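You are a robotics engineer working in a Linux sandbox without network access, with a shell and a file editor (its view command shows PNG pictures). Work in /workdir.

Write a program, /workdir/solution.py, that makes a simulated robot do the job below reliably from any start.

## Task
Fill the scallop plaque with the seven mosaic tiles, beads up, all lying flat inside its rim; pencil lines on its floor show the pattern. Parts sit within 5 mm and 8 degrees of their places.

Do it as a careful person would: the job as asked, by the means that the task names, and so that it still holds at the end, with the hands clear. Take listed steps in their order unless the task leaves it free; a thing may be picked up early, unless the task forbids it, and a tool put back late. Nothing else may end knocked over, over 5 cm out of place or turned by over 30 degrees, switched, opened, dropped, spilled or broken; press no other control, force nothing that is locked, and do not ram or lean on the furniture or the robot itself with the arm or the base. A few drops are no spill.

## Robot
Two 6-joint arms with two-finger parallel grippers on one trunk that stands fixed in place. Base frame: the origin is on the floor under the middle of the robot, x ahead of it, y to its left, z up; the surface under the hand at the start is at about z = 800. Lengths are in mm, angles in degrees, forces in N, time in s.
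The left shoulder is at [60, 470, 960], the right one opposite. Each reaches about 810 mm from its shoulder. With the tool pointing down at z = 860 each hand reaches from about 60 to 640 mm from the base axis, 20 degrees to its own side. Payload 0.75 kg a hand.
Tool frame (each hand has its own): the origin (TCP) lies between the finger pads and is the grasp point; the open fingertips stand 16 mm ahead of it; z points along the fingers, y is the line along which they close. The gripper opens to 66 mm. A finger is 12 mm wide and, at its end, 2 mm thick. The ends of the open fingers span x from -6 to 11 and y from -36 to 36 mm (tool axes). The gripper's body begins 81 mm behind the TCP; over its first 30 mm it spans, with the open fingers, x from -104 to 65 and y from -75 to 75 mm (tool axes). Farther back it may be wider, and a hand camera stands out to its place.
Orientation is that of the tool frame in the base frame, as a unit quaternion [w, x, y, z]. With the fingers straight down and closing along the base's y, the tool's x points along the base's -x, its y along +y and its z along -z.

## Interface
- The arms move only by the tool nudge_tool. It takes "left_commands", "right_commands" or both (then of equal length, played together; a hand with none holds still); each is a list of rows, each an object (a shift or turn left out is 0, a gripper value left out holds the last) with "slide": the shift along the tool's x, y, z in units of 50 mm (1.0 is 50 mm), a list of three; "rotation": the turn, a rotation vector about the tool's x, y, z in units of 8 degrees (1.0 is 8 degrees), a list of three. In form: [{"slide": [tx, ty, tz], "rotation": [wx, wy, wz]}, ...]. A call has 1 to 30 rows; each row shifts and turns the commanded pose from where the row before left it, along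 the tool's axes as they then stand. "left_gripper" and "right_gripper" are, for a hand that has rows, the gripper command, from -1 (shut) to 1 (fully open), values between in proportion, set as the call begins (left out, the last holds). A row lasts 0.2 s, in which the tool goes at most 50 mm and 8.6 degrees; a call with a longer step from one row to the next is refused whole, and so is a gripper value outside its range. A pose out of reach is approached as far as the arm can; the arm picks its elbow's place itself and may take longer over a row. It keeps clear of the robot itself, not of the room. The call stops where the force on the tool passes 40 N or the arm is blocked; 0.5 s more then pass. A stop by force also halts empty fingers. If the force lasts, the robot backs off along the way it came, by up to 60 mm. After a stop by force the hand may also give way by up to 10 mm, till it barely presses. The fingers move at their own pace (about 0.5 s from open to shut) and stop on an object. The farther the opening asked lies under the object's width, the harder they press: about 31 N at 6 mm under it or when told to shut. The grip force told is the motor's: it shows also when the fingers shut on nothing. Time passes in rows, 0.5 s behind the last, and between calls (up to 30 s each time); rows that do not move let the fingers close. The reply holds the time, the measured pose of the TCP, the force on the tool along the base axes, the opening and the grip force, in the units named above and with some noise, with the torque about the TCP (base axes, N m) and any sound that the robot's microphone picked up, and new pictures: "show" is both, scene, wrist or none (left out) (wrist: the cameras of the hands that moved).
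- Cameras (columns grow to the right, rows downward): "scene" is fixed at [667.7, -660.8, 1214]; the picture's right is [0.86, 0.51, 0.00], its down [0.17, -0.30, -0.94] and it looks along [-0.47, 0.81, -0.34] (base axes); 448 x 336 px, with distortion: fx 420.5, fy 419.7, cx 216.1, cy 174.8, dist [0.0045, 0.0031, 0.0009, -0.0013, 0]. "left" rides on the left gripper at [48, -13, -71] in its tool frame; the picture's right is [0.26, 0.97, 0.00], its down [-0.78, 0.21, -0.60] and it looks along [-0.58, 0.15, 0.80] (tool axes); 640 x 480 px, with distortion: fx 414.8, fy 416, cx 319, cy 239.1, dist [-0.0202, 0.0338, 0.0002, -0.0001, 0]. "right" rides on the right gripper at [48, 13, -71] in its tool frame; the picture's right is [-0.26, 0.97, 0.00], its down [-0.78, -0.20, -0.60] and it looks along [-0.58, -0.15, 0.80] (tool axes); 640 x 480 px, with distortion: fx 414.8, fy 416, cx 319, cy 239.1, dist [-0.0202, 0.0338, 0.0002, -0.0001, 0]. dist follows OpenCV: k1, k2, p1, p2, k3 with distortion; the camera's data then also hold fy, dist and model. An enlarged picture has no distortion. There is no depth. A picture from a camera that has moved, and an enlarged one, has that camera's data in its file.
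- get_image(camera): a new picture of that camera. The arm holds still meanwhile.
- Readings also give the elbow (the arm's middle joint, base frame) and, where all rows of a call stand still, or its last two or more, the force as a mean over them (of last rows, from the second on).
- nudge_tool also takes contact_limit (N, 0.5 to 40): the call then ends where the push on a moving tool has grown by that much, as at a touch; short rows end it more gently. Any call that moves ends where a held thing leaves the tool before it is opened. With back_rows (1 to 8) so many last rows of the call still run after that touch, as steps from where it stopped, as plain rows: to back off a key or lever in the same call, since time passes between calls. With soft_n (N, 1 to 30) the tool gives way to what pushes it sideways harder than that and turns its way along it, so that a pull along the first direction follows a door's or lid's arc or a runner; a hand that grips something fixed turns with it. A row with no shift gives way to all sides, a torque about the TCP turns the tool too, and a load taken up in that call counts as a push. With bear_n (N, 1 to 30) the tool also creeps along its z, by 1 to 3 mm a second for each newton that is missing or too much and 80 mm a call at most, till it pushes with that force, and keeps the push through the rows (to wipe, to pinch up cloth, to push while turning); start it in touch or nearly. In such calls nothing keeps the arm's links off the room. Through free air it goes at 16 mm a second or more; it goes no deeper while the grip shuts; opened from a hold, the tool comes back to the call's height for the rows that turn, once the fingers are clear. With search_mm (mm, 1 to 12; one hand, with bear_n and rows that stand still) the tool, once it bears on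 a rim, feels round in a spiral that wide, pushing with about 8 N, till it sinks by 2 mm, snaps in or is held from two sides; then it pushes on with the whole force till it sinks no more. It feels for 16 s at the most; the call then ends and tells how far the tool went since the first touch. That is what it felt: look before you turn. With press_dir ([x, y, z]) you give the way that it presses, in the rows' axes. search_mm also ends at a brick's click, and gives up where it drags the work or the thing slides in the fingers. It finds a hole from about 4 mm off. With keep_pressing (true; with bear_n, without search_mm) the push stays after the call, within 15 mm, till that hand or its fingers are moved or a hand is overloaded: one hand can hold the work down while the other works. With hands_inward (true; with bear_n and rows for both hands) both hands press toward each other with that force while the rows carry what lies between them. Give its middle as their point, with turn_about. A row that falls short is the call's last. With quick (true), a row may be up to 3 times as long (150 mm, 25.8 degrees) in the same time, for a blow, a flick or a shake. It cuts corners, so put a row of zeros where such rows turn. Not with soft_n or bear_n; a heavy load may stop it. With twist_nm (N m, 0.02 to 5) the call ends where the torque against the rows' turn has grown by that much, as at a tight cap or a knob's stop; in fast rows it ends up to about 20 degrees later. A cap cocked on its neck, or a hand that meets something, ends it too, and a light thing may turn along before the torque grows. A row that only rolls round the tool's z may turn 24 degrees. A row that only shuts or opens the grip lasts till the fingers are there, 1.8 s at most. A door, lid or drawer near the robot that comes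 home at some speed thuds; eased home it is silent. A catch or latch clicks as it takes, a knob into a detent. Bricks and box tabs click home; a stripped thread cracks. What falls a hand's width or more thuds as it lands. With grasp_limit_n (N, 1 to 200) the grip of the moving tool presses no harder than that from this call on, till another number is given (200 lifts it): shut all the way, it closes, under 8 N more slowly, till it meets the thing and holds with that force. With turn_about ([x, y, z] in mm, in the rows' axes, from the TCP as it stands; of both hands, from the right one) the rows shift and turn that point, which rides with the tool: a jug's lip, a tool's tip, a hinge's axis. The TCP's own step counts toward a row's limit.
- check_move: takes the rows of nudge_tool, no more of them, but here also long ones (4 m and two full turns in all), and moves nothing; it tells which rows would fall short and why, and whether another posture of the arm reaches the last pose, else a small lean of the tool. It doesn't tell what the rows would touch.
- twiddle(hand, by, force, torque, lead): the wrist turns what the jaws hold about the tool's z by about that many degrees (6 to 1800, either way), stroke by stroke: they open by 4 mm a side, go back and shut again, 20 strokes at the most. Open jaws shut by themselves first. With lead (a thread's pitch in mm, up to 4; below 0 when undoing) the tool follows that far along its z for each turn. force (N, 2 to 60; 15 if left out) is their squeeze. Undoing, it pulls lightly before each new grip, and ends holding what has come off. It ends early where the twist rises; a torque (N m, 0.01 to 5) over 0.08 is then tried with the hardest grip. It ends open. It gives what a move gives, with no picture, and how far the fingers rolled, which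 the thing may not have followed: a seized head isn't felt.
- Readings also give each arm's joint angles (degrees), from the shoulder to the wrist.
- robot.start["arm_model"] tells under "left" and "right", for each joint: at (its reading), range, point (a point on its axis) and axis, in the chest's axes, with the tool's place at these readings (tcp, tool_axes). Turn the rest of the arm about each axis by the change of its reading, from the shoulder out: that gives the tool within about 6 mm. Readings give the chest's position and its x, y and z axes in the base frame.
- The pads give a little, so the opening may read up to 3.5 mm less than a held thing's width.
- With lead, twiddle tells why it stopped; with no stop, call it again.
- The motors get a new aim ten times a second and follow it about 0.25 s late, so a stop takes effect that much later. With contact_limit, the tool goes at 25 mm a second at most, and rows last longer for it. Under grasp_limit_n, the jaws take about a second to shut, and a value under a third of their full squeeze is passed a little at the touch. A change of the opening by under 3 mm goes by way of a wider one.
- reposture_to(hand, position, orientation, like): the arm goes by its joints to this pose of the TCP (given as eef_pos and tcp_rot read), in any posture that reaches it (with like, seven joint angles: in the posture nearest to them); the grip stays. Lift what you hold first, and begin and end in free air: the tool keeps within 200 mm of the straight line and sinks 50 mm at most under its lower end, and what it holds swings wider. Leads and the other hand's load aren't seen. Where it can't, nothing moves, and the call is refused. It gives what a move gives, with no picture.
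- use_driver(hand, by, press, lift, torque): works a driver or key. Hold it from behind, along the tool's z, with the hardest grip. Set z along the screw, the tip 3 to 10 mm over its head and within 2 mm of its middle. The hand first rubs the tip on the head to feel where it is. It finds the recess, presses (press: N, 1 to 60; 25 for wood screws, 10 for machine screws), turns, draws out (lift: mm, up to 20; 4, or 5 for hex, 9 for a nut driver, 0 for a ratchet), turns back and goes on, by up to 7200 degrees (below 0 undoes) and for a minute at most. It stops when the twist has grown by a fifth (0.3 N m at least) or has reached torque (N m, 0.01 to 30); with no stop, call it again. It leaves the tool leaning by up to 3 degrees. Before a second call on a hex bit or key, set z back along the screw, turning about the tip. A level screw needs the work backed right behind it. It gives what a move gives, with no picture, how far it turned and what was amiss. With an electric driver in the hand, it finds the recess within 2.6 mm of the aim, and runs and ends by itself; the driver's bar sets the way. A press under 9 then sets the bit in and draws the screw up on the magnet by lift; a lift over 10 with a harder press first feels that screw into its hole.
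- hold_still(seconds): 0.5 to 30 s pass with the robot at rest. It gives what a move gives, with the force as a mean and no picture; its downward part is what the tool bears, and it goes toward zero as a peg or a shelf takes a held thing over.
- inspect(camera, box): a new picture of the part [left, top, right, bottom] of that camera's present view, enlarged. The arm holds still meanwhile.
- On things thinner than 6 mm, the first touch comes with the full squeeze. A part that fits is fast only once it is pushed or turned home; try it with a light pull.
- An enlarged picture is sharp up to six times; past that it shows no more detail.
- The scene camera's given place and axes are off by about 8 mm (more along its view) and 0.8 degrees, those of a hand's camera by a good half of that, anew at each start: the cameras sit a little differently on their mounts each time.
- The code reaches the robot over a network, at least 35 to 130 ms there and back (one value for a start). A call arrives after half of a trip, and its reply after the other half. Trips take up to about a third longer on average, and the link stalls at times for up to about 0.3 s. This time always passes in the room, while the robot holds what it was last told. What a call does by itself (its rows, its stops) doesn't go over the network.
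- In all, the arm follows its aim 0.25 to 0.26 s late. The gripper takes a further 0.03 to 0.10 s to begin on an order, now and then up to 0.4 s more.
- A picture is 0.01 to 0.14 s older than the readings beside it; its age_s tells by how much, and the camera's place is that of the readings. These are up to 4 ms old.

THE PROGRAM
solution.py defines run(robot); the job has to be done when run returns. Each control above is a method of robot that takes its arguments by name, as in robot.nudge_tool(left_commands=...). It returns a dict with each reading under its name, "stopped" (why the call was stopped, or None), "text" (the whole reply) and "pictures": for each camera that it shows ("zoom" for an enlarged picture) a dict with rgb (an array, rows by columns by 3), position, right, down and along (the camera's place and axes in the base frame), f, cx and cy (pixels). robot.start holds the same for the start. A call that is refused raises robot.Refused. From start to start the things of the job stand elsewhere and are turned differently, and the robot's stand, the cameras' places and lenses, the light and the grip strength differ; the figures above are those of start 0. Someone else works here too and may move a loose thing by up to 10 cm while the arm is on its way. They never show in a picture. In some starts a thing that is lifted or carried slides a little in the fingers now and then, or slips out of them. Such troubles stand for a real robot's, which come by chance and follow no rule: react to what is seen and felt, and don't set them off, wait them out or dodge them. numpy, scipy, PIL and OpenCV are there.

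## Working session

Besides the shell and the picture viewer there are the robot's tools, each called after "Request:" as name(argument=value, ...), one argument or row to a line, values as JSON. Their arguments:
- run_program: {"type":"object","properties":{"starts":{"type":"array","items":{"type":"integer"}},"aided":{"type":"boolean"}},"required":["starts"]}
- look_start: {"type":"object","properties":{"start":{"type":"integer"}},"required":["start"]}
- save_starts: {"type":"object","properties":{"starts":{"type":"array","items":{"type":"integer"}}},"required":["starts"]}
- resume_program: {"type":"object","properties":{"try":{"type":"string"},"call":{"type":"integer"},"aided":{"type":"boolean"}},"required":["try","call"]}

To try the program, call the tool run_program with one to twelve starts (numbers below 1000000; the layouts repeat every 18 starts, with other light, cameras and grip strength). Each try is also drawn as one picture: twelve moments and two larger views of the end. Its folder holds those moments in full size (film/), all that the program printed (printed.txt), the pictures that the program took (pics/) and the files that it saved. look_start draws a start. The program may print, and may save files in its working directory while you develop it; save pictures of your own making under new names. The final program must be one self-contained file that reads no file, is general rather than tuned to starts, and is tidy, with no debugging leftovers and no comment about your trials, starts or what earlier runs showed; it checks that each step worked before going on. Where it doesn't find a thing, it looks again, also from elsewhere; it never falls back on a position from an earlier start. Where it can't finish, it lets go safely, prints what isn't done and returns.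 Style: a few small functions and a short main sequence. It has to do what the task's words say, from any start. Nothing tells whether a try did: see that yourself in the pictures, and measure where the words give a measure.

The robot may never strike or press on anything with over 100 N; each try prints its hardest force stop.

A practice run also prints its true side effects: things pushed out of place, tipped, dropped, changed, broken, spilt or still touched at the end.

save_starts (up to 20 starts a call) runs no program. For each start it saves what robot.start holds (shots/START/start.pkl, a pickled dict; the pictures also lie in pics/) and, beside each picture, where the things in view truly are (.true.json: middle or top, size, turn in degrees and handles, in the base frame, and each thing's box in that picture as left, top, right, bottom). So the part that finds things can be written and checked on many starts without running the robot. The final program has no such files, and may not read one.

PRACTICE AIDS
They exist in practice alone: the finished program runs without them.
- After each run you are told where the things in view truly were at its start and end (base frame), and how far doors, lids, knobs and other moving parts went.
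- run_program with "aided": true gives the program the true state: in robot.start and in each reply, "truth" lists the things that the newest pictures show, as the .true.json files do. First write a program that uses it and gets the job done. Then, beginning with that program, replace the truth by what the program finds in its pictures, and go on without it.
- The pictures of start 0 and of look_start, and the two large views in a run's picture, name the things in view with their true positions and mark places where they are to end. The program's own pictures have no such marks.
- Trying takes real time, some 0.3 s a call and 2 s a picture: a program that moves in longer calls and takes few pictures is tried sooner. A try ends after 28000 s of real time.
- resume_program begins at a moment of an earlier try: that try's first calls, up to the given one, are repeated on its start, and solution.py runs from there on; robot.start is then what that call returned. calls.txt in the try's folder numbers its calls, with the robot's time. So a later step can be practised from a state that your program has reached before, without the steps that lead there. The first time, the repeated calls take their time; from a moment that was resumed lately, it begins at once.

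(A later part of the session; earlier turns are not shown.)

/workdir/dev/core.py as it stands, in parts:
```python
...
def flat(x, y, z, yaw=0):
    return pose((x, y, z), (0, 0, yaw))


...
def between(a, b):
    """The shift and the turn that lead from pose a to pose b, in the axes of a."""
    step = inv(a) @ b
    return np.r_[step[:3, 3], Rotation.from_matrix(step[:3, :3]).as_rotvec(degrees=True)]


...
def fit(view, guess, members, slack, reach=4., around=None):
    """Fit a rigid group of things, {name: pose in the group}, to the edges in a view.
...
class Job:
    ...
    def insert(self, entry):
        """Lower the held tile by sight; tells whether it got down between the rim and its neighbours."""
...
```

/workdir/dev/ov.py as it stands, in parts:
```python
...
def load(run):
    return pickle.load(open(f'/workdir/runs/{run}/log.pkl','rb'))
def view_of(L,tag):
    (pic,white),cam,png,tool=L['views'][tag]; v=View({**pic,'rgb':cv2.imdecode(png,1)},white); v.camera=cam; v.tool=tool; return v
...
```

View /workdir/runs/017_start13/film.png

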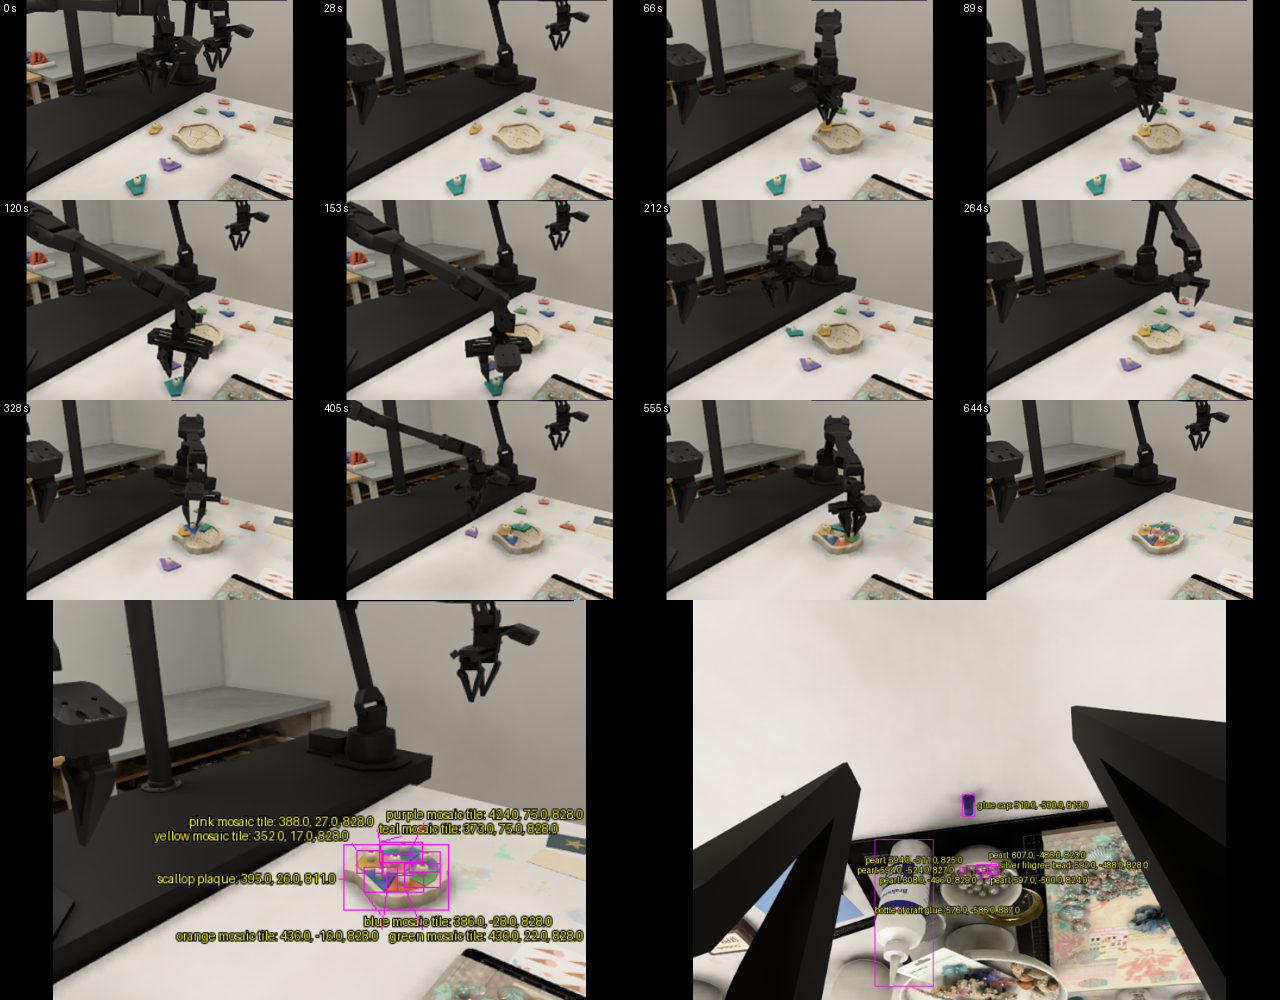

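```bash
cd /workdir/dev; cat tv.py | head -30; ls ../shots/13 ../shots/13/pics; python - <<'E'
import json,glob,numpy as np
xs=[]
for s in range(18):
    T={}
    for f in glob.glob(f'/workdir/shots/{s}/pics/*.true.json'):
        d=json.load(open(f))
        for t in (d if isinstance(d,list) else d.get('things',d)):
            if 'tile' in t['name'] or 'plaque' in t['name']: T[t['name']]=t.get('middle') or t.get('top')
    P=np.array(list(T.values()))
    print(s,len(T),'x',P[:,0].min(),P[:,0].max(),'y',P[:,1].min(),P[:,1].max(), T.get('scallop plaque'))
E
```

```text
import pickle, json, sys, time
exec(open('/workdir/dev/src/a_geo.py').read()); exec(open('/workdir/dev/src/b_vis.py').read())
np.set_printoptions(precision=2, suppress=True, linewidth=200)
def tool_of(r,h):
    w,*v=r[h+'_tcp_rot']; return pose(r[h+'_eef_pos'],Rotation.from_quat([*v,w]).as_rotvec(degrees=True))
def rgb_of(v): return np.ascontiguousarray((cv2.cvtColor(v.lab,cv2.COLOR_Lab2RGB)*255).clip(0,255).astype(np.uint8)[...,::-1])
def draw(im,v,place,members,k=1,col=(0,0,255),around=None):
    bl=[(n,place@s,-.3) for n,s in members.items() if n!='fingers']+[(n,s,m) for n,(s,m) in (around or {}).items()]
    for n,s in members.items():
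        for e in EDGES[n].values():
            X=apply(place@s,e[:,:3]); X=X[in_sight(X,v.camera[:3,3],bl)]
            for u in v.project(X):
                if abs(u).max()<2000: cv2.circle(im,tuple(((u+.5)*k*16-8).round().astype(int)),8*k//2,col,-1,cv2.LINE_AA,4)
def truth_pose(t):
    n=t['name'].split()[0]; T=flat(*t['centre'][:2],800,t.get('yaw',0))
    if n=='scallop': return 'plaque',T
    if n not in TILES: return None,None
    P=OUTLINE[n]; return n,T@flat(*(-(P.max(0)+P.min(0))/2),0)
../shots/13:
pics
start.pkl

../shots/13/pics:
000_left.json
000_left.png
000_left.true.json
000_right.json
000_right.png
000_right.true.json
000_scene.json
000_scene.png
000_scene.true.jsonTraceback (most recent call last):
  File "<stdin>", line 10, in <module>
IndexError: too many indices for array: array is 1-dimensional, but 2 were indexed
```

```bash
cd /workdir/dev; python - <<'E'
import json,glob,numpy as np
for s in range(18):
    T={}
    for f in glob.glob(f'/workdir/shots/{s}/pics/*.true.json'):
        d=json.load(open(f))
        for t in (d if isinstance(d,list) else d.get('things',d)):
            if 'tile' in t['name'] or 'plaque' in t['name']: T[t['name']]=t['centre']
    P=np.array(list(T.values()))
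    print(s,len(T),'x',P[:,0].min(),P[:,0].max(),'y',P[:,1].min(),P[:,1].max(), T.get('scallop plaque'))
E
python - <<'E'
import os; os.chdir('/workdir/dev')
import sys; sys.path.insert(0,'.')
from ov import *
L=load('017_start13')
for n,pix in ((138,[(420,8),(630,70),(470,5),(635,58)]),(108,[(230,10),(630,145),(300,10),(635,120)])):
    tag=[t for t in L['views'] if t[0]>=n][0]; v=view_of(L,tag)
    for p in pix:
        ray=v.camera[:3,:3]@inv(v.lens)@np.r_[p,1]
        print(n,p,[ (v.camera[:3,3]+ray*(z-v.camera[2,3])/ray[2])[:2] for z in (800,830,860)])
E
```

```text
0 8 x 312.0 536.0 y -146.0 439.0 [423.0, 157.0, 811.0]
1 8 x 314.0 531.0 y -114.0 454.0 [459.0, 196.0, 811.0]
2 8 x 263.0 479.0 y -145.0 395.0 [302.0, 131.0, 811.0]
3 8 x 415.0 595.0 y -262.0 339.0 [473.0, 83.0, 811.0]
4 8 x 255.0 501.0 y -270.0 350.0 [322.0, 81.0, 811.0]
5 8 x 299.0 578.0 y -237.0 393.0 [362.0, 88.0, 811.0]
6 8 x 400.0 631.0 y -246.0 317.0 [483.0, 41.0, 811.0]
7 8 x 250.0 465.0 y -247.0 362.0 [348.0, -4.0, 811.0]
8 8 x 239.0 501.0 y -250.0 350.0 [348.0, 66.0, 811.0]
9 8 x 243.0 472.0 y -162.0 392.0 [317.0, 143.0, 811.0]
10 8 x 382.0 619.0 y -215.0 369.0 [417.0, 123.0, 811.0]
11 8 x 428.0 633.0 y -193.0 478.0 [536.0, 203.0, 811.0]
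12 8 x 346.0 576.0 y -275.0 356.0 [431.0, 74.0, 811.0]
13 8 x 241.0 497.0 y -260.0 378.0 [395.0, 26.0, 811.0]
14 8 x 245.0 496.0 y -115.0 417.0 [346.0, 118.0, 811.0]
15 8 x 369.0 510.0 y -144.0 448.0 [434.0, 171.0, 811.0]
16 8 x 257.0 483.0 y -192.0 376.0 [309.0, 118.0, 811.0]
17 8 x 285.0 544.0 y -175.0 439.0 [399.0, 188.0, 811.0]
138 (420, 8) [array([190.87,  -2.53]), array([188.48, -10.23]), array([186.09, -17.94])]
138 (630, 70) [array([188.85, 101.27]), array([186.77,  77.79]), array([184.69,  54.31])]
138 (470, 5) [array([184.33,  17.35]), array([182.94,   6.62]), array([181.54,  -4.11])]
138 (635, 58) [array([183.85,  99.79]), array([182.53,  76.54]), array([181.21,  53.28])]
108 (230, 10) [array([190.2 , -16.17]), array([184.93, -11.66]), array([179.65,  -7.14])]
108 (630, 145) [array([198.06, 149.5 ]), array([191.31, 123.03]), array([184.57,  96.56])]
108 (300, 10) [array([184.22,   6.97]), array([180.06,   7.16]), array([175.9 ,   7.34])]
108 (635, 120) [array([188.52, 144.22]), array([183.56, 118.74]), array([178.6 ,  93.25])]
```

View /workdir/runs/017_start13/film/01_28s.png

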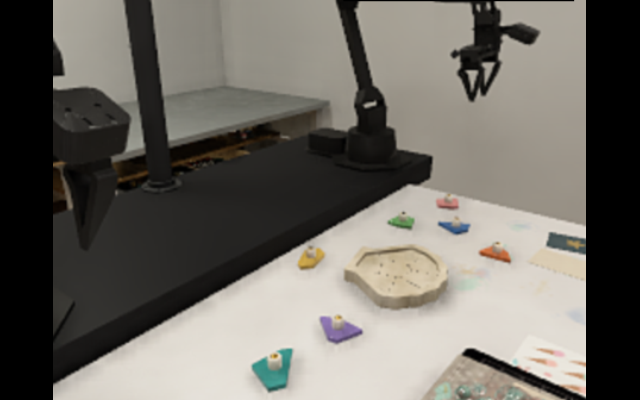

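```bash
cd /workdir; sed -n 1,45p runs/017_start41/trace.txt | grep -v "step" ; cat dev/h1.py; grep -h "hold\|track" runs/01[57]_*/trace.txt | awk '{n=($3=="hold"||$3=="track")?$4:$4; print n, $NF}' | python -c "
import sys,collections,numpy as np
d=collections.defaultdict(list)
for l in sys.stdin:
    a,b=l.split(); d[a].append(float(b))
for k,v in d.items(): print(k,len(v),np.percentile(v,[0,2,10,50,90]))
"
```

```text
[0 0]  locate plaque [381.9 110.  791.5   5.6   1.  -91.4] [(np.float64(0.86), 539)]
[0 0]  locate blue [382.1 336.7 805.5   3.4  -1.3 -48.2] [(np.float64(0.85), 145)]
[0 0]  locate orange [315.5 418.7 804.5   4.8  -0.2 -94.2] [(np.float64(0.84), 138)]
[0 0]  locate green [ 609.1  112.   796.     4.     2.3 -147.9] [(np.float64(0.8), 162)]
[0 0]  locate pink [485.7 257.7 807.   -2.6  -5.  161.6] [(np.float64(0.84), 165)]
[0 0]  locate yellow [ 404.3 -129.9  797.7   -1.6    1.4  -84.7] [(np.float64(0.81), 149)]
[0 0]  locate teal [ 452.1 -244.7  797.6   -4.7   -2.4   22. ] [(np.float64(0.64), 72)]
[0 0]  locate purple [ 332.6 -178.9  799.5    1.     1.2   86.2] [(np.float64(0.83), 141)]
[12 22] ROUTE yellow [ 404.3 -129.9  797.7   -1.6    1.4  -84.7] 69 cost 7.1 right 165 -17 None
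[14 26]  locate yellow [ 413.3 -120.5  801.    -1.8    1.7  -85.4] [(np.float64(0.74), 141)]
[27 39]  hold yellow bead [ 3.2 10.8] axis -17.2 yaw -164.3 0.65
[27 39] ENTRY yellow [ 0.   3.1 -0. ] clear 2.71
[29 42] SETBACK the plaque is not where it was
[44 66]  locate plaque [359.5  70.1 792.7  -1.7   0.5 -93.8] [(np.float64(0.77), 1027)]
[46 70]  hold yellow bead [ 3.3 10.9] axis -17.3 yaw -164.5 0.68
from ov import *
def fit_held2(view, tool, name, held, reach, around=None, k=1):
    x, _, z = apply(held, np.array([0, 0, BEAD]))
    pivot = pose((x, 0, z), (0, np.degrees(np.arctan2(held[0, 2], held[2, 2])), 0))
    seat = flat(0, 0, -BEAD, yaw_of(inv(pivot) @ held))
    place, share, n = fit(view, tool @ pivot, {name: seat}, np.array((1, .3, 1, .2, 1, 2)) * reach*k, reach, around)
    return inv(tool) @ place @ seat, share, n
def hs(h): return np.r_[apply(h,np.array([0,0,16.5]))[::2], np.degrees(np.arctan2(h[0,2],-h[2,2])), np.degrees(np.arctan2(h[1,0],-h[0,0]))]
for run in sys.argv[1:]:
    L=load(run); seq={}
    for t,fn,guess,members,slack,reach,around,r in L['fits']:
        if 'plaque' in members and around and t[0]<560:
            if t not in seq or r[1]>seq[t][0][1]: seq[t]=(r,members,around)
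    last=-9
    for t,(r,members,around) in seq.items():
        v=view_of(L,t); (name,(tile,_)),=around.items(); old=inv(v.tool)@tile; h=(inv(r[0])@tile)[2,3]-FLOOR
        if t[0]-last>3 or h>25: H=[old]*3; ref=old; print(run,name) if t[0]-last>3 else 0
        last=t[0]
        if h>25: continue
        out=[]
        for i,(m,reach) in enumerate(((0,1.5),(2,1.5),(2,1.))):
            H[i],s,n=fit_held2(v,v.tool,name,H[i],reach,{o:(r[0]@p,m) for o,p in members.items()})
            out.append('%s %.2f %d'%((hs(H[i])-hs(ref)).round(1),s,n))
        if h<10: print(t[0],'%4.1f'%h,(hs(old)-hs(ref)).round(1),*out,sep=' | ')
yellow 220 [0.34  0.37  0.459 0.66  0.74 ]
teal 240 [0.47 0.68 0.73 0.79 0.83]
blue 204 [0.59  0.65  0.703 0.79  0.82 ]
purple 213 [0.59 0.65 0.69 0.77 0.82]
orange 194 [0.4   0.51  0.62  0.75  0.797]
green 195 [0.29   0.4176 0.68   0.79   0.82  ]
pink 213 [0.59   0.6524 0.722  0.79   0.82  ]
```

```bash
cd /workdir/dev; nproc; cat > w1.py <<'E'
from ov import *
import glob,os
from multiprocessing import Pool
def one(run):
    L=load(run); first={}; out=[]
    for t,fn,guess,members,slack,reach,around,r in L['fits']:
        if 'plaque' in members and around and slack[0]==14: first.setdefault(t,[]).append((guess,members,slack,reach,around,r))
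    for t,fs in first.items():
        v=view_of(L,t); guess,members,slack,reach,around,_=fs[0]; old=max((f[-1] for f in fs),key=lambda f:f[1]*f[2]**.5)
        t0=time.time()
        res=[fit(v,guess@flat(x,y,0),members,slack,reach,around) for x,y in itertools.product(range(-45,46,15),repeat=2)]
        new=max(res,key=lambda f:f[1]*f[2]**.5)
        far=[f for f in res if norm(between(new[0],f[0])[:3])>6]
        sec=max(far,key=lambda f:f[1]*f[2]**.5) if far else new
        hits=len(res)-len(far)
        out.append(f'{run} {t[0]} {list(around)[0]} off {between(guess,new[0])[:3].round()} old {old[1]:.2f} {old[2]} new {new[1]:.2f} {new[2]} d {norm(between(old[0],new[0])[:3]):.1f} hits {hits} second {sec[1]:.2f} {sec[2]} {time.time()-t0:.1f}s')
    return out
runs=[os.path.basename(p) for p in sorted(glob.glob('/workdir/runs/01[57]_*'))]
with Pool(4) as p:
    for o in p.imap(one,runs): print('\n'.join(o),flush=True)
E
OMP_NUM_THREADS=1 python w1.py
```

```text
2
015_start10 82 yellow off [-16.   3.   2.] old 0.81 441 new 0.81 444 d 0.1 hits 4 second 0.50 375 8.2s
015_start10 162 teal off [-9.  5. -1.] old 0.92 358 new 0.92 358 d 0.0 hits 5 second 0.63 367 9.6s
015_start10 238 blue off [-8. -5. -8.] old 0.90 267 new 0.90 267 d 0.0 hits 4 second 0.50 308 10.4s
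015_start10 320 purple off [-10.  10.   8.] old 0.90 364 new 0.90 364 d 0.0 hits 2 second 0.44 369 10.1s
015_start10 363 orange off [-6. -2. -8.] old 0.90 388 new 0.90 388 d 0.0 hits 2 second 0.35 434 11.6s
015_start10 406 green off [-9.  5.  6.] old 0.86 434 new 0.86 434 d 0.0 hits 3 second 0.46 455 13.2s
015_start10 449 pink off [-13.   5.   5.] old 0.77 544 new 0.77 544 d 0.0 hits 3 second 0.40 530 17.2s
015_start11 63 yellow off [-16.   0.  14.] old 0.92 238 new 0.92 238 d 0.0 hits 3 second 0.61 282 7.8s
015_start11 162 teal off [-6. -3.  3.] old 0.92 295 new 0.92 294 d 0.0 hits 5 second 0.59 326 8.6s
015_start11 217 blue off [-4. 15.  2.] old 0.83 461 new 0.83 461 d 0.0 hits 3 second 0.28 572 12.0s
015_start11 299 purple off [-7. 12.  6.] old 0.76 325 new 0.76 325 d 0.0 hits 3 second 0.46 325 13.1s
015_start11 342 orange off [-14.  -0.   2.] old 0.84 517 new 0.84 517 d 0.0 hits 3 second 0.44 491 11.1s
015_start11 385 green off [-9. -4.  1.] old 0.79 647 new 0.79 647 d 0.0 hits 4 second 0.31 535 15.0s
015_start11 428 pink off [-5. -4.  0.] old 0.78 519 new 0.78 519 d 0.0 hits 3 second 0.40 529 17.9s
015_start3 65 yellow off [-1.  0. -3.] old 0.93 324 new 0.93 324 d 0.0 hits 8 second 0.29 439 6.9s
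015_start3 151 teal off [-2. -9. -2.] old 0.90 184 new 0.90 184 d 0.0 hits 3 second 0.40 275 10.1s
015_start3 227 blue off [-1. -4.  2.] old 0.88 213 new 0.88 213 d 0.1 hits 6 second 0.30 247 9.1s
015_start3 305 purple off [ 1. -6.  0.] old 0.87 167 new 0.87 167 d 0.0 hits 5 second 0.42 178 11.7s
015_start3 383 orange off [-1. -5.  2.] old 0.85 221 new 0.85 221 d 0.0 hits 6 second 0.28 227 11.4s
015_start3 424 green off [ 1. -4. -2.] old 0.88 705 new 0.88 705 d 0.0 hits 3 second 0.30 623 12.4s
015_start3 467 pink off [-1. -4.  0.] old 0.81 549 new 0.81 549 d 0.0 hits 3 second 0.26 524 16.6s
015_start6 64 yellow off [13. 16.  8.] old 0.90 307 new 0.90 307 d 0.0 hits 1 second 0.55 375 7.4s
015_start6 186 teal off [-3. 12.  3.] old 0.89 379 new 0.89 379 d 0.0 hits 4 second 0.27 423 10.2s
015_start6 266 blue off [-10.   5.   5.] old 0.77 305 new 0.77 305 d 0.0 hits 5 second 0.42 295 10.8s
015_start6 346 purple off [ 1. 10.  7.] old 0.78 247 new 0.78 247 d 0.0 hits 2 second 0.37 366 11.8s
015_start6 389 orange off [4. 8. 6.] old 0.74 343 new 0.74 343 d 0.0 hits 5 second 0.19 379 12.6s
015_start6 476 green off [1. 8. 7.] old 0.74 310 new 0.74 310 d 0.0 hits 3 second 0.32 353 15.2s
015_start6 519 pink off [ 2. 11.  7.] old 0.71 458 new 0.71 458 d 0.0 hits 2 second 0.40 499 18.2s
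017_start12 64 yellow off [10. 13. -2.] old 0.88 448 new 0.88 448 d 0.0 hits 4 second 0.45 425 6.7s
017_start12 144 teal off [1. 1. 1.] old 0.84 449 new 0.84 449 d 0.0 hits 3 second 0.38 481 7.8s
017_start12 229 blue off [ 3.  7. -1.] old 0.86 299 new 0.86 299 d 0.0 hits 4 second 0.37 312 8.6s
017_start12 309 purple off [ 0.  9. -3.] old 0.84 617 new 0.85 615 d 0.0 hits 5 second 0.32 601 9.9s
017_start12 354 orange off [4. 6. 3.] old 0.89 244 new 0.89 244 d 0.0 hits 4 second 0.41 249 11.6s
017_start12 395 green off [-1.  6. -3.] old 0.90 382 new 0.90 381 d 0.0 hits 3 second 0.41 414 12.6s
017_start12 436 pink off [-2.  6. -6.] old 0.87 440 new 0.87 440 d 0.0 hits 3 second 0.50 467 16.6s
017_start13 32 yellow off [-22.  -1.  -2.] old 0.90 373 new 0.90 373 d 0.1 hits 4 second 0.32 419 5.7s
017_start13 153 teal off [-16.  -1.  -2.] old 0.87 326 new 0.88 324 d 0.0 hits 6 second 0.48 311 7.5s
017_start13 228 blue off [-3. 14. -0.] old 0.90 377 new 0.90 377 d 0.0 hits 6 second 0.29 395 8.7s
017_start13 307 purple off [ 9. 11.  8.] old 0.85 376 new 0.85 374 d 0.0 hits 4 second 0.45 390 9.3s
017_start13 352 orange off [-4. 14. -0.] old 0.87 350 new 0.87 350 d 0.0 hits 4 second 0.40 370 11.2s
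017_start13 395 green off [ 7. 13.  8.] old 0.80 462 new 0.80 462 d 0.0 hits 3 second 0.36 582 12.0s
017_start13 438 pink off [ 8. 13.  7.] old 0.83 623 new 0.83 623 d 0.0 hits 2 second 0.36 671 15.7s
017_start15 66 yellow off [-2. 11. -2.] old 0.87 189 new 0.87 189 d 0.0 hits 2 second 0.60 221 5.4s
017_start15 142 teal off [3. 5. 4.] old 0.84 405 new 0.84 405 d 0.0 hits 4 second 0.35 434 7.0s
017_start15 185 blue off [3. 8. 1.] old 0.88 314 new 0.88 314 d 0.0 hits 6 second 0.43 170 8.1s
017_start15 232 purple off [-7.  8.  1.] old 0.84 425 new 0.84 425 d 0.0 hits 4 second 0.42 449 10.6s
017_start15 275 orange off [-7. 10. -2.] old 0.90 348 new 0.90 348 d 0.0 hits 5 second 0.45 225 10.3s
017_start15 318 green off [-8.  9. -1.] old 0.88 522 new 0.88 522 d 0.0 hits 4 second 0.33 499 13.4s
017_start15 361 pink off [-8.  8. -2.] old 0.84 543 new 0.84 543 d 0.0 hits 4 second 0.44 500 16.6s
017_start16 31 yellow off [ 0. -1. -0.] old 0.88 360 new 0.88 360 d 0.0 hits 4 second 0.40 383 5.9s
017_start16 116 teal off [-3. -4.  2.] old 0.83 277 new 0.83 277 d 0.0 hits 2 second 0.38 319 8.1s
017_start16 159 blue off [-0. -2.  1.] old 0.71 277 new 0.71 277 d 0.0 hits 3 second 0.35 312 8.8s
017_start16 202 purple off [-5. -2. -0.] old 0.87 211 new 0.87 211 d 0.0 hits 3 second 0.42 185 10.5s
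017_start16 245 orange off [-0. -1. -1.] old 0.89 300 new 0.89 300 d 0.0 hits 2 second 0.51 274 12.2s
017_start16 288 green off [-3. -3.  0.] old 0.84 321 new 0.84 321 d 0.0 hits 2 second 0.28 434 15.3s
017_start16 331 pink off [-0. -3.  2.] old 0.72 523 new 0.72 523 d 0.0 hits 2 second 0.35 529 20.3s
017_start17 32 yellow off [ 4. -9. -4.] old 0.91 339 new 0.91 339 d 0.0 hits 6 second 0.49 341 7.2s
017_start17 112 teal off [-1. -8. -1.] old 0.90 154 new 0.90 154 d 0.0 hits 3 second 0.46 240 7.4s
017_start17 159 blue off [ 6. -2.  3.] old 0.78 239 new 0.78 239 d 0.0 hits 3 second 0.48 199 9.0s
017_start17 202 purple off [-1. -6. -2.] old 0.86 133 new 0.86 132 d 0.0 hits 3 second 0.44 159 14.1s
017_start17 245 orange off [ 3. -4.  2.] old 0.88 394 new 0.88 394 d 0.0 hits 2 second 0.47 355 14.8s
017_start17 323 green off [ 3. -4.  1.] old 0.81 340 new 0.81 340 d 0.0 hits 3 second 0.36 378 18.6s
017_start17 366 pink off [ 3. -5.  2.] old 0.87 472 new 0.87 472 d 0.0 hits 2 second 0.39 473 16.1s
017_start20 28 yellow off [ 1.  6. -4.] old 0.92 271 new 0.92 271 d 0.0 hits 2 second 0.57 288 5.8s
017_start20 108 teal off [-6. 10. -0.] old 0.88 215 new 0.88 215 d 0.0 hits 5 second 0.44 208 8.5s
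017_start20 151 blue off [-9.  3. -4.] old 0.84 202 new 0.84 202 d 0.0 hits 4 second 0.37 224 8.2s
017_start20 196 purple off [ 1. 11.  5.] old 0.87 248 new 0.87 248 d 0.0 hits 2 second 0.53 248 12.2s
017_start20 239 orange off [-9.  5. -2.] old 0.85 271 new 0.85 271 d 0.0 hits 3 second 0.50 256 16.0s
017_start20 280 green off [-4.  9.  2.] old 0.86 331 new 0.86 331 d 0.0 hits 3 second 0.47 301 14.0s
017_start20 323 pink off [-5. 10.  0.] old 0.82 571 new 0.82 571 d 0.0 hits 3 second 0.38 574 15.6s
017_start32 29 yellow off [ 5. -6. -0.] old 0.93 407 new 0.92 418 d 0.1 hits 6 second 0.44 399 5.5s
017_start32 136 teal off [-2. -3.  1.] old 0.87 323 new 0.87 323 d 0.0 hits 1 second 0.41 371 8.2s
017_start32 179 blue off [ 0.  4. -0.] old 0.90 326 new 0.90 326 d 0.0 hits 2 second 0.59 299 9.9s
017_start32 222 purple off [-3.  1.  0.] old 0.88 350 new 0.88 349 d 0.0 hits 3 second 0.52 281 14.3s
017_start32 265 orange off [-3.  1. -1.] old 0.88 323 new 0.88 323 d 0.0 hits 4 second 0.43 211 13.1s
017_start32 306 green off [-3.  3. -0.] old 0.86 486 new 0.86 486 d 0.0 hits 4 second 0.34 512 14.9s
017_start32 349 pink off [-1. -0.  0.] old 0.81 605 new 0.81 605 d 0.0 hits 2 second 0.43 629 15.4s
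017_start37 30 yellow off [-6. 12.  4.] old 0.91 239 new 0.91 239 d 0.0 hits 3 second 0.58 304 5.9s
017_start37 136 teal off [-6.  6. -1.] old 0.90 188 new 0.90 188 d 0.0 hits 4 second 0.46 215 9.2s
017_start37 179 blue off [-10.   3.  -4.] old 0.87 245 new 0.87 245 d 0.0 hits 4 second 0.49 210 10.8s
017_start37 222 purple off [-0.  6.  5.] old 0.89 307 new 0.89 307 d 0.0 hits 2 second 0.45 374 13.7s
017_start37 265 orange off [-8.  3. -3.] old 0.88 335 new 0.88 335 d 0.0 hits 4 second 0.37 320 14.3s
017_start37 308 green off [-2.  4.  4.] old 0.85 502 new 0.85 502 d 0.0 hits 3 second 0.45 541 14.6s
017_start37 351 pink off [-9.  6. -3.] old 0.78 486 new 0.78 486 d 0.0 hits 5 second 0.32 500 18.3s
017_start40 37 yellow off [ 0.  9. -3.] old 0.92 347 new 0.92 347 d 0.0 hits 6 second 0.40 259 4.5s
017_start40 122 teal off [ 1.  1. -2.] old 0.92 262 new 0.92 262 d 0.0 hits 6 second 0.68 287 7.5s
017_start40 165 blue off [-3.  5. -4.] old 0.92 348 new 0.92 354 d 0.3 hits 6 second 0.32 385 8.6s
017_start40 244 purple off [-1.  8. -2.] old 0.90 265 new 0.90 265 d 0.0 hits 5 second 0.46 262 11.3s
017_start40 287 orange off [-2.  5. -2.] old 0.90 330 new 0.90 330 d 0.0 hits 3 second 0.58 263 12.2s
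017_start40 330 green off [3. 6. 5.] old 0.81 452 new 0.81 452 d 0.0 hits 3 second 0.46 444 14.2s
017_start40 373 pink off [-3.  7. -3.] old 0.77 581 new 0.77 581 d 0.0 hits 4 second 0.22 506 20.0s
017_start41 29 yellow off [ 29. -20.   8.] old 0.34 354 new 0.87 266 d 13.9 hits 6 second 0.37 266 5.4s
017_start41 85 yellow off [-6.  9. 10.] old 0.92 239 new 0.92 239 d 0.0 hits 2 second 0.61 243 6.3s
017_start41 165 teal off [  5. -13.  -8.] old 0.90 147 new 0.90 147 d 0.0 hits 4 second 0.54 141 7.2s
017_start41 219 blue off [13. -6.  9.] old 0.91 285 new 0.91 285 d 0.0 hits 2 second 0.60 364 9.3s
017_start41 299 purple off [  6. -11.  -3.] old 0.92 257 new 0.92 257 d 0.0 hits 5 second 0.37 219 9.6s
017_start41 342 orange off [12. -7.  7.] old 0.90 322 new 0.90 322 d 0.0 hits 2 second 0.49 299 13.1s
017_start41 385 green off [12. -7.  7.] old 0.86 549 new 0.86 549 d 0.0 hits 2 second 0.46 512 16.9s
017_start41 430 pink off [  7. -10.  -4.] old 0.83 421 new 0.83 421 d 0.0 hits 5 second 0.40 446 13.6s
017_start44 38 yellow off [11. 28.  2.] old 0.88 122 new 0.88 122 d 0.4 hits 4 second 0.51 141 5.0s
017_start44 127 teal off [0. 1. 1.] old 0.87 150 new 0.87 150 d 0.0 hits 3 second 0.59 191 6.9s
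017_start44 170 blue off [-3. -0. -2.] old 0.88 299 new 0.88 299 d 0.0 hits 5 second 0.46 315 9.9s
017_start44 250 purple off [-5. -2. -1.] old 0.91 273 new 0.91 273 d 0.0 hits 3 second 0.37 218 11.8s
017_start44 293 orange off [-5.  1. -2.] old 0.90 238 new 0.90 238 d 0.0 hits 3 second 0.53 195 13.5s
017_start44 334 green off [-2.  4.  0.] old 0.83 374 new 0.83 374 d 0.0 hits 1 second 0.47 356 16.4s
017_start44 377 pink off [-3.  3. -0.] old 0.74 393 new 0.74 393 d 0.0 hits 3 second 0.33 421 15.6s
017_start47 65 yellow off [ 7. -4.  2.] old 0.91 310 new 0.89 301 d 0.4 hits 6 second 0.37 248 6.6s
017_start47 147 teal off [-6. -4.  3.] old 0.88 254 new 0.88 254 d 0.1 hits 5 second 0.59 272 8.6s
017_start47 192 blue off [-12.   4.   2.] old 0.84 483 new 0.84 483 d 0.0 hits 4 second 0.40 499 10.2s
017_start47 272 purple off [-6. 10.  6.] old 0.77 379 new 0.77 379 d 0.0 hits 3 second 0.49 391 14.3s
017_start47 317 orange off [-15.  -1.   2.] old 0.87 509 new 0.86 521 d 0.0 hits 3 second 0.49 475 16.3s
017_start47 360 green off [-6. 12.  7.] old 0.84 651 new 0.84 651 d 0.0 hits 3 second 0.42 649 11.6s
017_start47 401 pink off [-8.  4.  5.] old 0.75 641 new 0.75 641 d 0.0 hits 2 second 0.41 632 9.0s
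```

```bash
cd /workdir; grep -H "hold\|track" runs/01[57]_*/trace.txt | awk '$NF<0.5' | sed 's/runs\///; s/\/trace.txt//' | cut -c1-190; cd dev; python ov.py 015_start6 3 389 395 403 476 484 490
```

```text
015_start6:[393 510]   track orange [ 0.9 -1.1 27.7 -0.3 -0.3  0.2] clear 0.7 0.78 299 bead [ 5.6 17.5] axis -16.9 yaw -79.8 0.40
015_start6:[397 514]   track orange [-1.1 -1.5 17.6  2.7 -0.2 -0.9] clear -0.1 0.76 305 bead [ 1.  24.1] axis -18.0 yaw -79.6 0.47
015_start6:[476 612]   track green [  3.5 -16.   44.5  -0.    0.3   0.7] clear -8.3 0.74 304 bead [2.3 9.7] axis -23.7 yaw -104.0 0.47
015_start6:[478 615]   track green [ 0.1 -2.7 36.9  0.3 -0.2 -0.7] clear 0.2 0.75 251 bead [2.4 9.6] axis -23.6 yaw -104.1 0.44
015_start6:[480 617]   track green [ 0.6 -1.  29.5  0.1 -0.1  0.2] clear 0.6 0.70 239 bead [2.6 9.5] axis -23.7 yaw -103.5 0.39
015_start6:[482 619]   track green [ 0.9 -0.6 19.6 -0.7 -0.4 -0.3] clear 0.5 0.70 254 bead [2.6 9.4] axis -23.8 yaw -103.6 0.38
015_start6:[484 621]   track green [-1.4  1.1 18.8 -0.2 -0.2  0. ] clear 0.3 0.72 232 bead [2.6 9.4] axis -24.0 yaw -103.5 0.40
015_start6:[486 623]   track green [-0.8 -0.7 11.1 -0.4 -0.1  0.4] clear 0.6 0.69 226 bead [2.5 9.5] axis -24.0 yaw -103.3 0.29
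015_start6:[488 625]   track green [-1.2  0.3 11.5  0.1 -0.3 -0.3] clear 0.3 0.69 243 bead [2.5 9.5] axis -24.0 yaw -103.4 0.42
015_start6:[494 631]   track green [-1.5 -0.6  1.4 -0.1 -0.2  0.1] clear 0.0 0.66 229 bead [2.5 9.5] axis -23.7 yaw -103.3 0.42
015_start6:[496 633]   track green [-1.5 -0.3  1.   0.1  0.   0.4] clear -0.3 0.64 211 bead [2.5 9.5] axis -23.7 yaw -103.2 0.42
017_start12:[66 92]   track yellow [ 2.2 -1.6 40.1 -0.  -0.1  0.1] clear -0.0 0.87 386 bead [ 2.7 11.2] axis -16.9 yaw -61.0 0.48
017_start12:[68 94]   track yellow [-0.7 -0.  30.  -0.1 -0.1  0.2] clear 2.1 0.85 394 bead [ 2.7 11.1] axis -16.9 yaw -60.9 0.48
017_start12:[70 96]   track yellow [ 1.3 -1.4 22.7  0.3 -0.  -0.1] clear 0.8 0.80 409 bead [ 2.7 11.1] axis -16.9 yaw -60.9 0.48
017_start12:[72 98]   track yellow [ 0.9  0.2 18.   0.3 -0.2  0. ] clear 2.1 0.87 368 bead [ 2.7 11.1] axis -16.8 yaw -60.9 0.46
017_start12:[74 100]   track yellow [ 0.6 -0.2 13.3  0.1 -0.1  0.1] clear 2.1 0.86 383 bead [ 2.7 11.1] axis -16.8 yaw -60.8 0.47
017_start12:[76 102]   track yellow [ 0.3 -0.8  8.1  0.  -0.1  0.1] clear 2.0 0.86 367 bead [ 2.7 11.1] axis -16.8 yaw -60.9 0.47
017_start12:[78 103]   track yellow [-0.7 -2.3  1.4 -0.5  0.3  0.3] clear 0.6 0.84 363 bead [ 3.  10.7] axis -16.9 yaw -60.7 0.36
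017_start12:[82 107]   track yellow [-0.8  1.2  1.9  0.1  0.2  0.3] clear -0.0 0.83 336 bead [ 3.1 10.5] axis -16.9 yaw -60.5 0.44
017_start12:[84 109]   track yellow [-0.6  1.2  1.7  0.1  0.1  0.2] clear 0.2 0.82 350 bead [ 3.1 10.4] axis -16.9 yaw -60.5 0.45
017_start12:[86 111]   track yellow [-0.5  1.3  2.   0.1  0.   0.1] clear 0.4 0.82 336 bead [ 3.  10.6] axis -16.9 yaw -60.6 0.41
017_start13:[50 77]   track yellow [-0.5  1.7  3.1  0.3  0.1 -1.6] clear 0.4 0.89 297 bead [3.2 8.6] axis -0.2 yaw 43.9 0.36
017_start13:[52 79]   track yellow [-0.6  1.9  2.1  0.4  0.2 -0.3] clear 0.7 0.90 299 bead [3.2 8.4] axis -0.4 yaw 43.9 0.36
017_start13:[54 81]   track yellow [-0.4  2.   2.1  0.6  0.1 -0. ] clear 0.9 0.90 300 bead [3.2 8.4] axis -0.8 yaw 43.8 0.40
017_start13:[56 83]   track yellow [-0.4  2.2  2.   0.6  0.4  0. ] clear 1.0 0.89 298 bead [3.3 8.1] axis -1.6 yaw 43.7 0.47
017_start13:[118 177]  hold teal bead [5.9 6.4] axis -17.3 yaw -151.1 0.47
017_start16:[31 51]   track yellow [ 2.6 -0.4 51.7  0.1  1.6 -0.3] clear 0.3 0.88 393 bead [ 2.8 10.3] axis -17.0 yaw -148.7 0.48
017_start16:[33 54]   track yellow [ 0.4 -1.1 39.6  0.   0.3 -0.1] clear 1.6 0.88 398 bead [ 2.8 10.2] axis -16.9 yaw -148.7 0.44
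017_start16:[35 55]   track yellow [-0.3 -0.9 30.8 -0.1 -0.  -0. ] clear 1.9 0.87 386 bead [ 2.8 10.2] axis -16.9 yaw -148.7 0.44
017_start16:[37 57]   track yellow [ 0.2 -0.7 21.1 -0.1 -0.1 -0. ] clear 2.1 0.86 384 bead [ 2.9 10.1] axis -16.8 yaw -148.7 0.42
017_start16:[39 59]   track yellow [-0.2 -0.4 17.4 -0.1  0.2  0.1] clear 2.3 0.86 389 bead [ 2.9 10.1] axis -16.8 yaw -148.7 0.43
017_start16:[41 61]   track yellow [-0.5 -0.3 12.9  0.   0.3  0.1] clear 2.1 0.86 382 bead [ 2.9 10.1] axis -16.8 yaw -148.7 0.43
017_start16:[43 63]   track yellow [0.4 1.2 9.9 0.4 0.1 0.2] clear 3.2 0.86 381 bead [ 2.9 10.1] axis -16.8 yaw -148.6 0.43
017_start16:[45 65]   track yellow [-0.5  0.6  6.9  0.1  0.2 -0.3] clear 2.7 0.86 378 bead [ 2.9 10.1] axis -16.8 yaw -148.6 0.42
017_start16:[47 67]   track yellow [-0.6 -0.9  2.9  0.1  0.  -0.3] clear 1.7 0.87 391 bead [ 2.8 10.1] axis -16.8 yaw -148.6 0.44
017_start16:[49 69]   track yellow [-1.1  1.4  2.1 -0.1 -0.  -0.2] clear -0.0 0.85 334 bead [ 2.8 10.2] axis -16.8 yaw -148.6 0.44
017_start16:[51 71]   track yellow [-0.8  1.1  1.5  0.1  0.3 -0.1] clear 0.0 0.84 332 bead [ 2.9 10.1] axis -16.9 yaw -148.5 0.46
017_start16:[53 73]   track yellow [-0.9  1.2  1.1 -0.2 -0.1 -0.1] clear 0.0 0.84 336 bead [ 2.8 10.1] axis -17.5 yaw -148.2 0.49
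017_start17:[40 61]   track yellow [-0.5 -1.6 16.9 -0.  -0.1 -0.1] clear 1.3 0.85 283 bead [ 4.3 10.7] axis -9.4 yaw -0.1 0.37
017_start17:[46 66]   track yellow [-0.3 -0.2  4.5  0.5 -0.1  0.2] clear 2.2 0.86 230 bead [ 4.6 10.1] axis -9.6 yaw 0.6 0.34
017_start17:[52 72]   track yellow [ 0.   1.2  0.3  0.3 -0.2 -0.2] clear 0.4 0.88 198 bead [ 4.4 10.4] axis -9.3 yaw 0.0 0.37
017_start44:[38 70]   track yellow [ -0.4 -28.7  51.9  -3.2   2.    6.5] clear -27.6 0.88 122 bead [ 3.7 11.1] axis -9.0 yaw 60.3 0.48
017_start44:[40 72]   track yellow [ 1.3  1.2 41.4 -0.8  0.4 -0.5] clear 2.3 0.91 215 bead [ 3.7 11. ] axis -9.1 yaw 60.1 0.45
017_start44:[42 74]   track yellow [ 0.8  0.7 29.6 -0.4 -0.4  0. ] clear 2.5 0.91 237 bead [ 3.7 11. ] axis -9.1 yaw 60.1 0.46
017_start44:[44 76]   track yellow [ 0.9  0.8 23.4 -0.1 -0.4  0.1] clear 2.5 0.90 245 bead [ 3.7 11. ] axis -9.1 yaw 60.0 0.46
017_start44:[46 78]   track yellow [ 0.4  0.6 16.8  0.1  0.1  0.2] clear 2.8 0.80 251 bead [ 3.7 11. ] axis -9.1 yaw 60.0 0.44
017_start44:[50 82]   track yellow [ 1.1  0.   9.8  0.  -0.2  0.1] clear 1.8 0.76 237 bead [ 3.7 11. ] axis -9.1 yaw 60.0 0.47
017_start44:[56 88]   track yellow [ 0.4  0.6  0.9  0.4 -0.4  0.1] clear -0.2 0.74 218 bead [ 3.7 11. ] axis -9.0 yaw 60.0 0.46
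017_start44:[58 90]   track yellow [ 0.8  0.8  0.8  0.2 -0.2 -0.1] clear -0.4 0.78 203 bead [ 3.7 11. ] axis -9.0 yaw 60.0 0.45
017_start44:[62 94]   track yellow [ 0.6  0.5  0.7  0.2 -0.1  0.1] clear -0.3 0.73 218 bead [ 3.7 11. ] axis -9.0 yaw 60.0 0.46
```

View /workdir/dev/v.png

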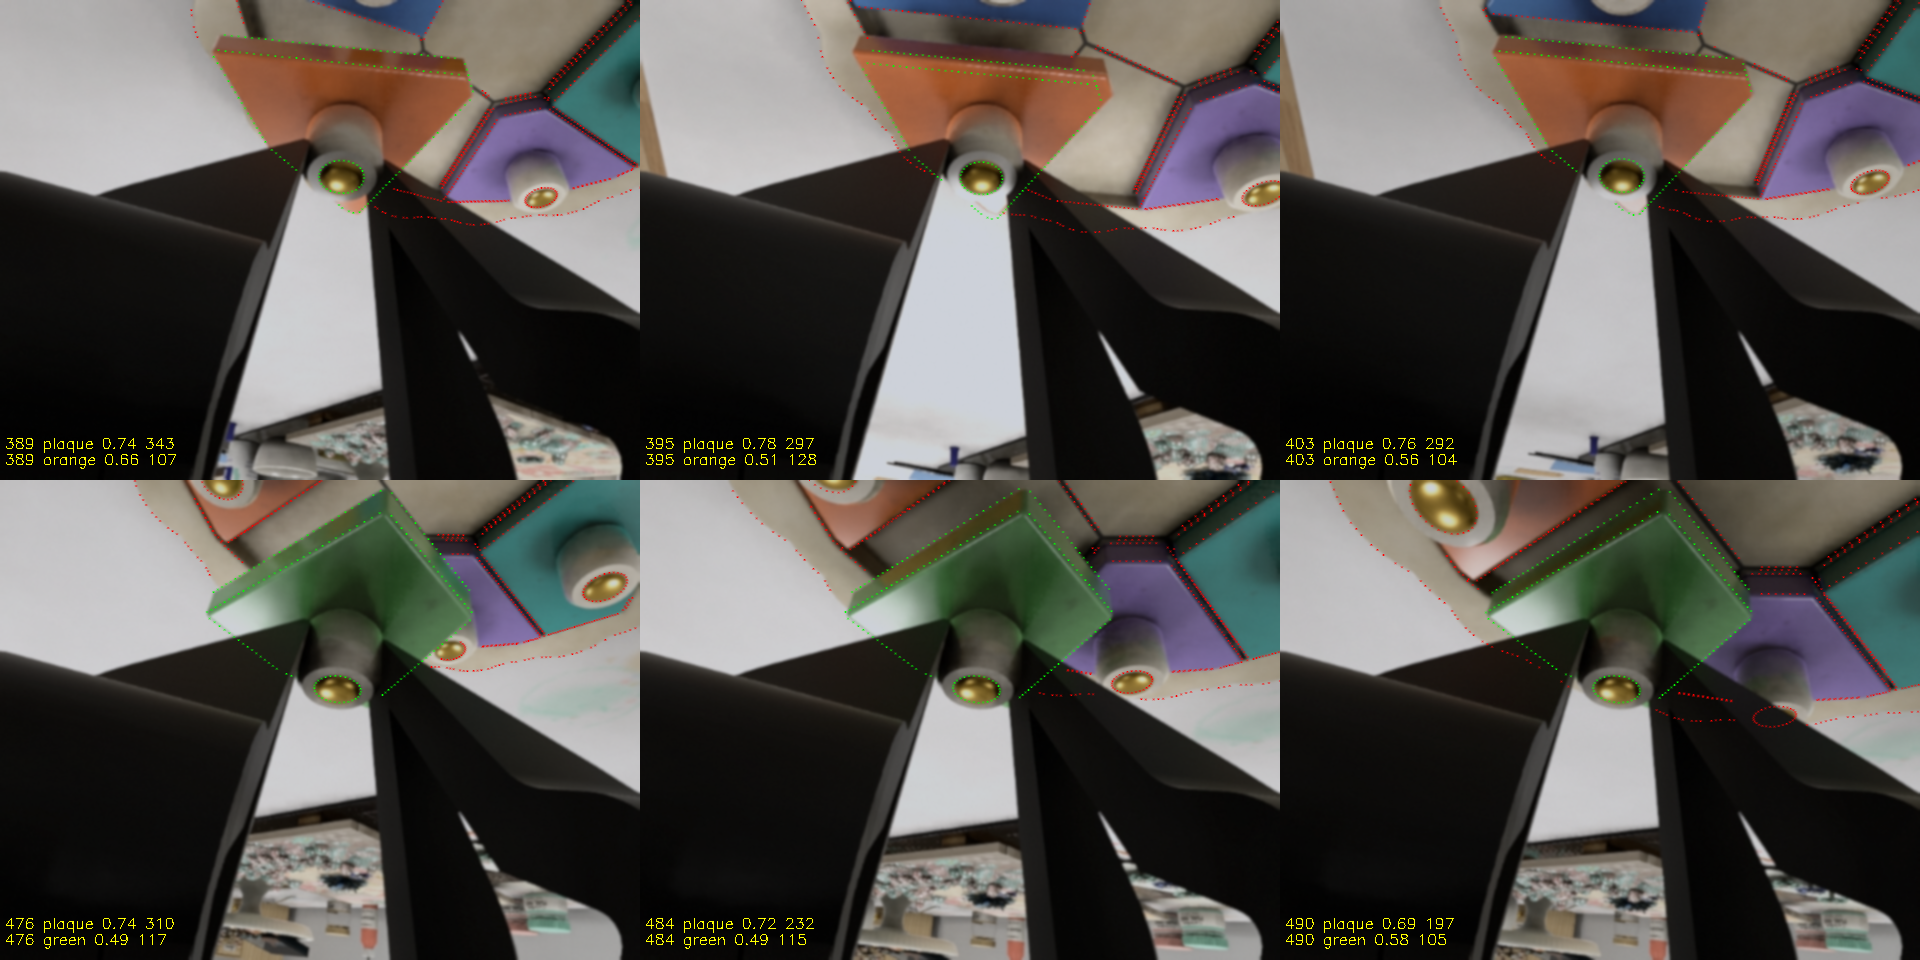

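```bash
cd /workdir; for s in 1 4 5 8; do echo == $s; tail -2 runs/016_start$s/printed.txt; grep -n "DROP" runs/016_start$s/trace.txt | cut -c1-100; done; python - <<'E'
import cv2,numpy as np
ims=[cv2.imread(f'/workdir/runs/016_start{s}/film.png')[600:,:640] for s in (1,4,5,8)]
cv2.imwrite('/workdir/dev/v.png',np.vstack([np.hstack(ims[:2]),np.hstack(ims[2:])]))
E
```

```text
== 1
Not done: these tiles are not in their cells: orange.
calls 647 robot s 931.9 real s 1223 cpu 126
37:[37 58] DROP before 12.5
138:[151 202] DROP before 12.5
199:[221 279] DROP on the way [501.7 286.4 892.9]
266:[296 371] DROP before 23
327:[366 452] DROP on the way [522.8 277.6 893.2]
381:[441 596] DROP before 12.5
473:[556 785] DROP before 12.5
== 4
Not done: these tiles are not in their cells: orange.
calls 661 robot s 948.0 real s 1265 cpu 137
29:[31 52] DROP before 40
123:[139 193] DROP on the way [289.   47.7 892.9]
189:[211 275] DROP on the way [363.9  95.7 892.9]
285:[318 418] DROP before 40
345:[387 504] DROP on the way [408.7 113.5 896.1]
396:[445 599] DROP before 12.5
491:[563 770] DROP before 12.5
== 5
Not done: these tiles are not in their cells: pink.
calls 662 robot s 933.6 real s 1265 cpu 134
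32:[33 50] DROP before 23
133:[148 195] DROP before 23
194:[218 271] DROP on the way [381.6  88.7 893.3]
290:[325 405] DROP on the way [412.9 106.5 896.1]
353:[394 485] DROP before 40
419:[469 575] DROP before 23
480:[539 658] DROP on the way [417.6 155.6 887.9]
== 8
Not done: these tiles are not in their cells: green.
calls 610 robot s 831.0 real s 1136 cpu 125
32:[36 60] DROP before 40
126:[143 195] DROP before 40
186:[212 272] DROP on the way [374.6  90.2 901.2]
277:[314 410] DROP on the way [278.7 -13.4 893.6]
345:[391 499] DROP before 23
406:[461 581] DROP on the way [338.4 164.5 904.4]
456:[529 698] DROP on the way [353.5 206.6 906.1]
```

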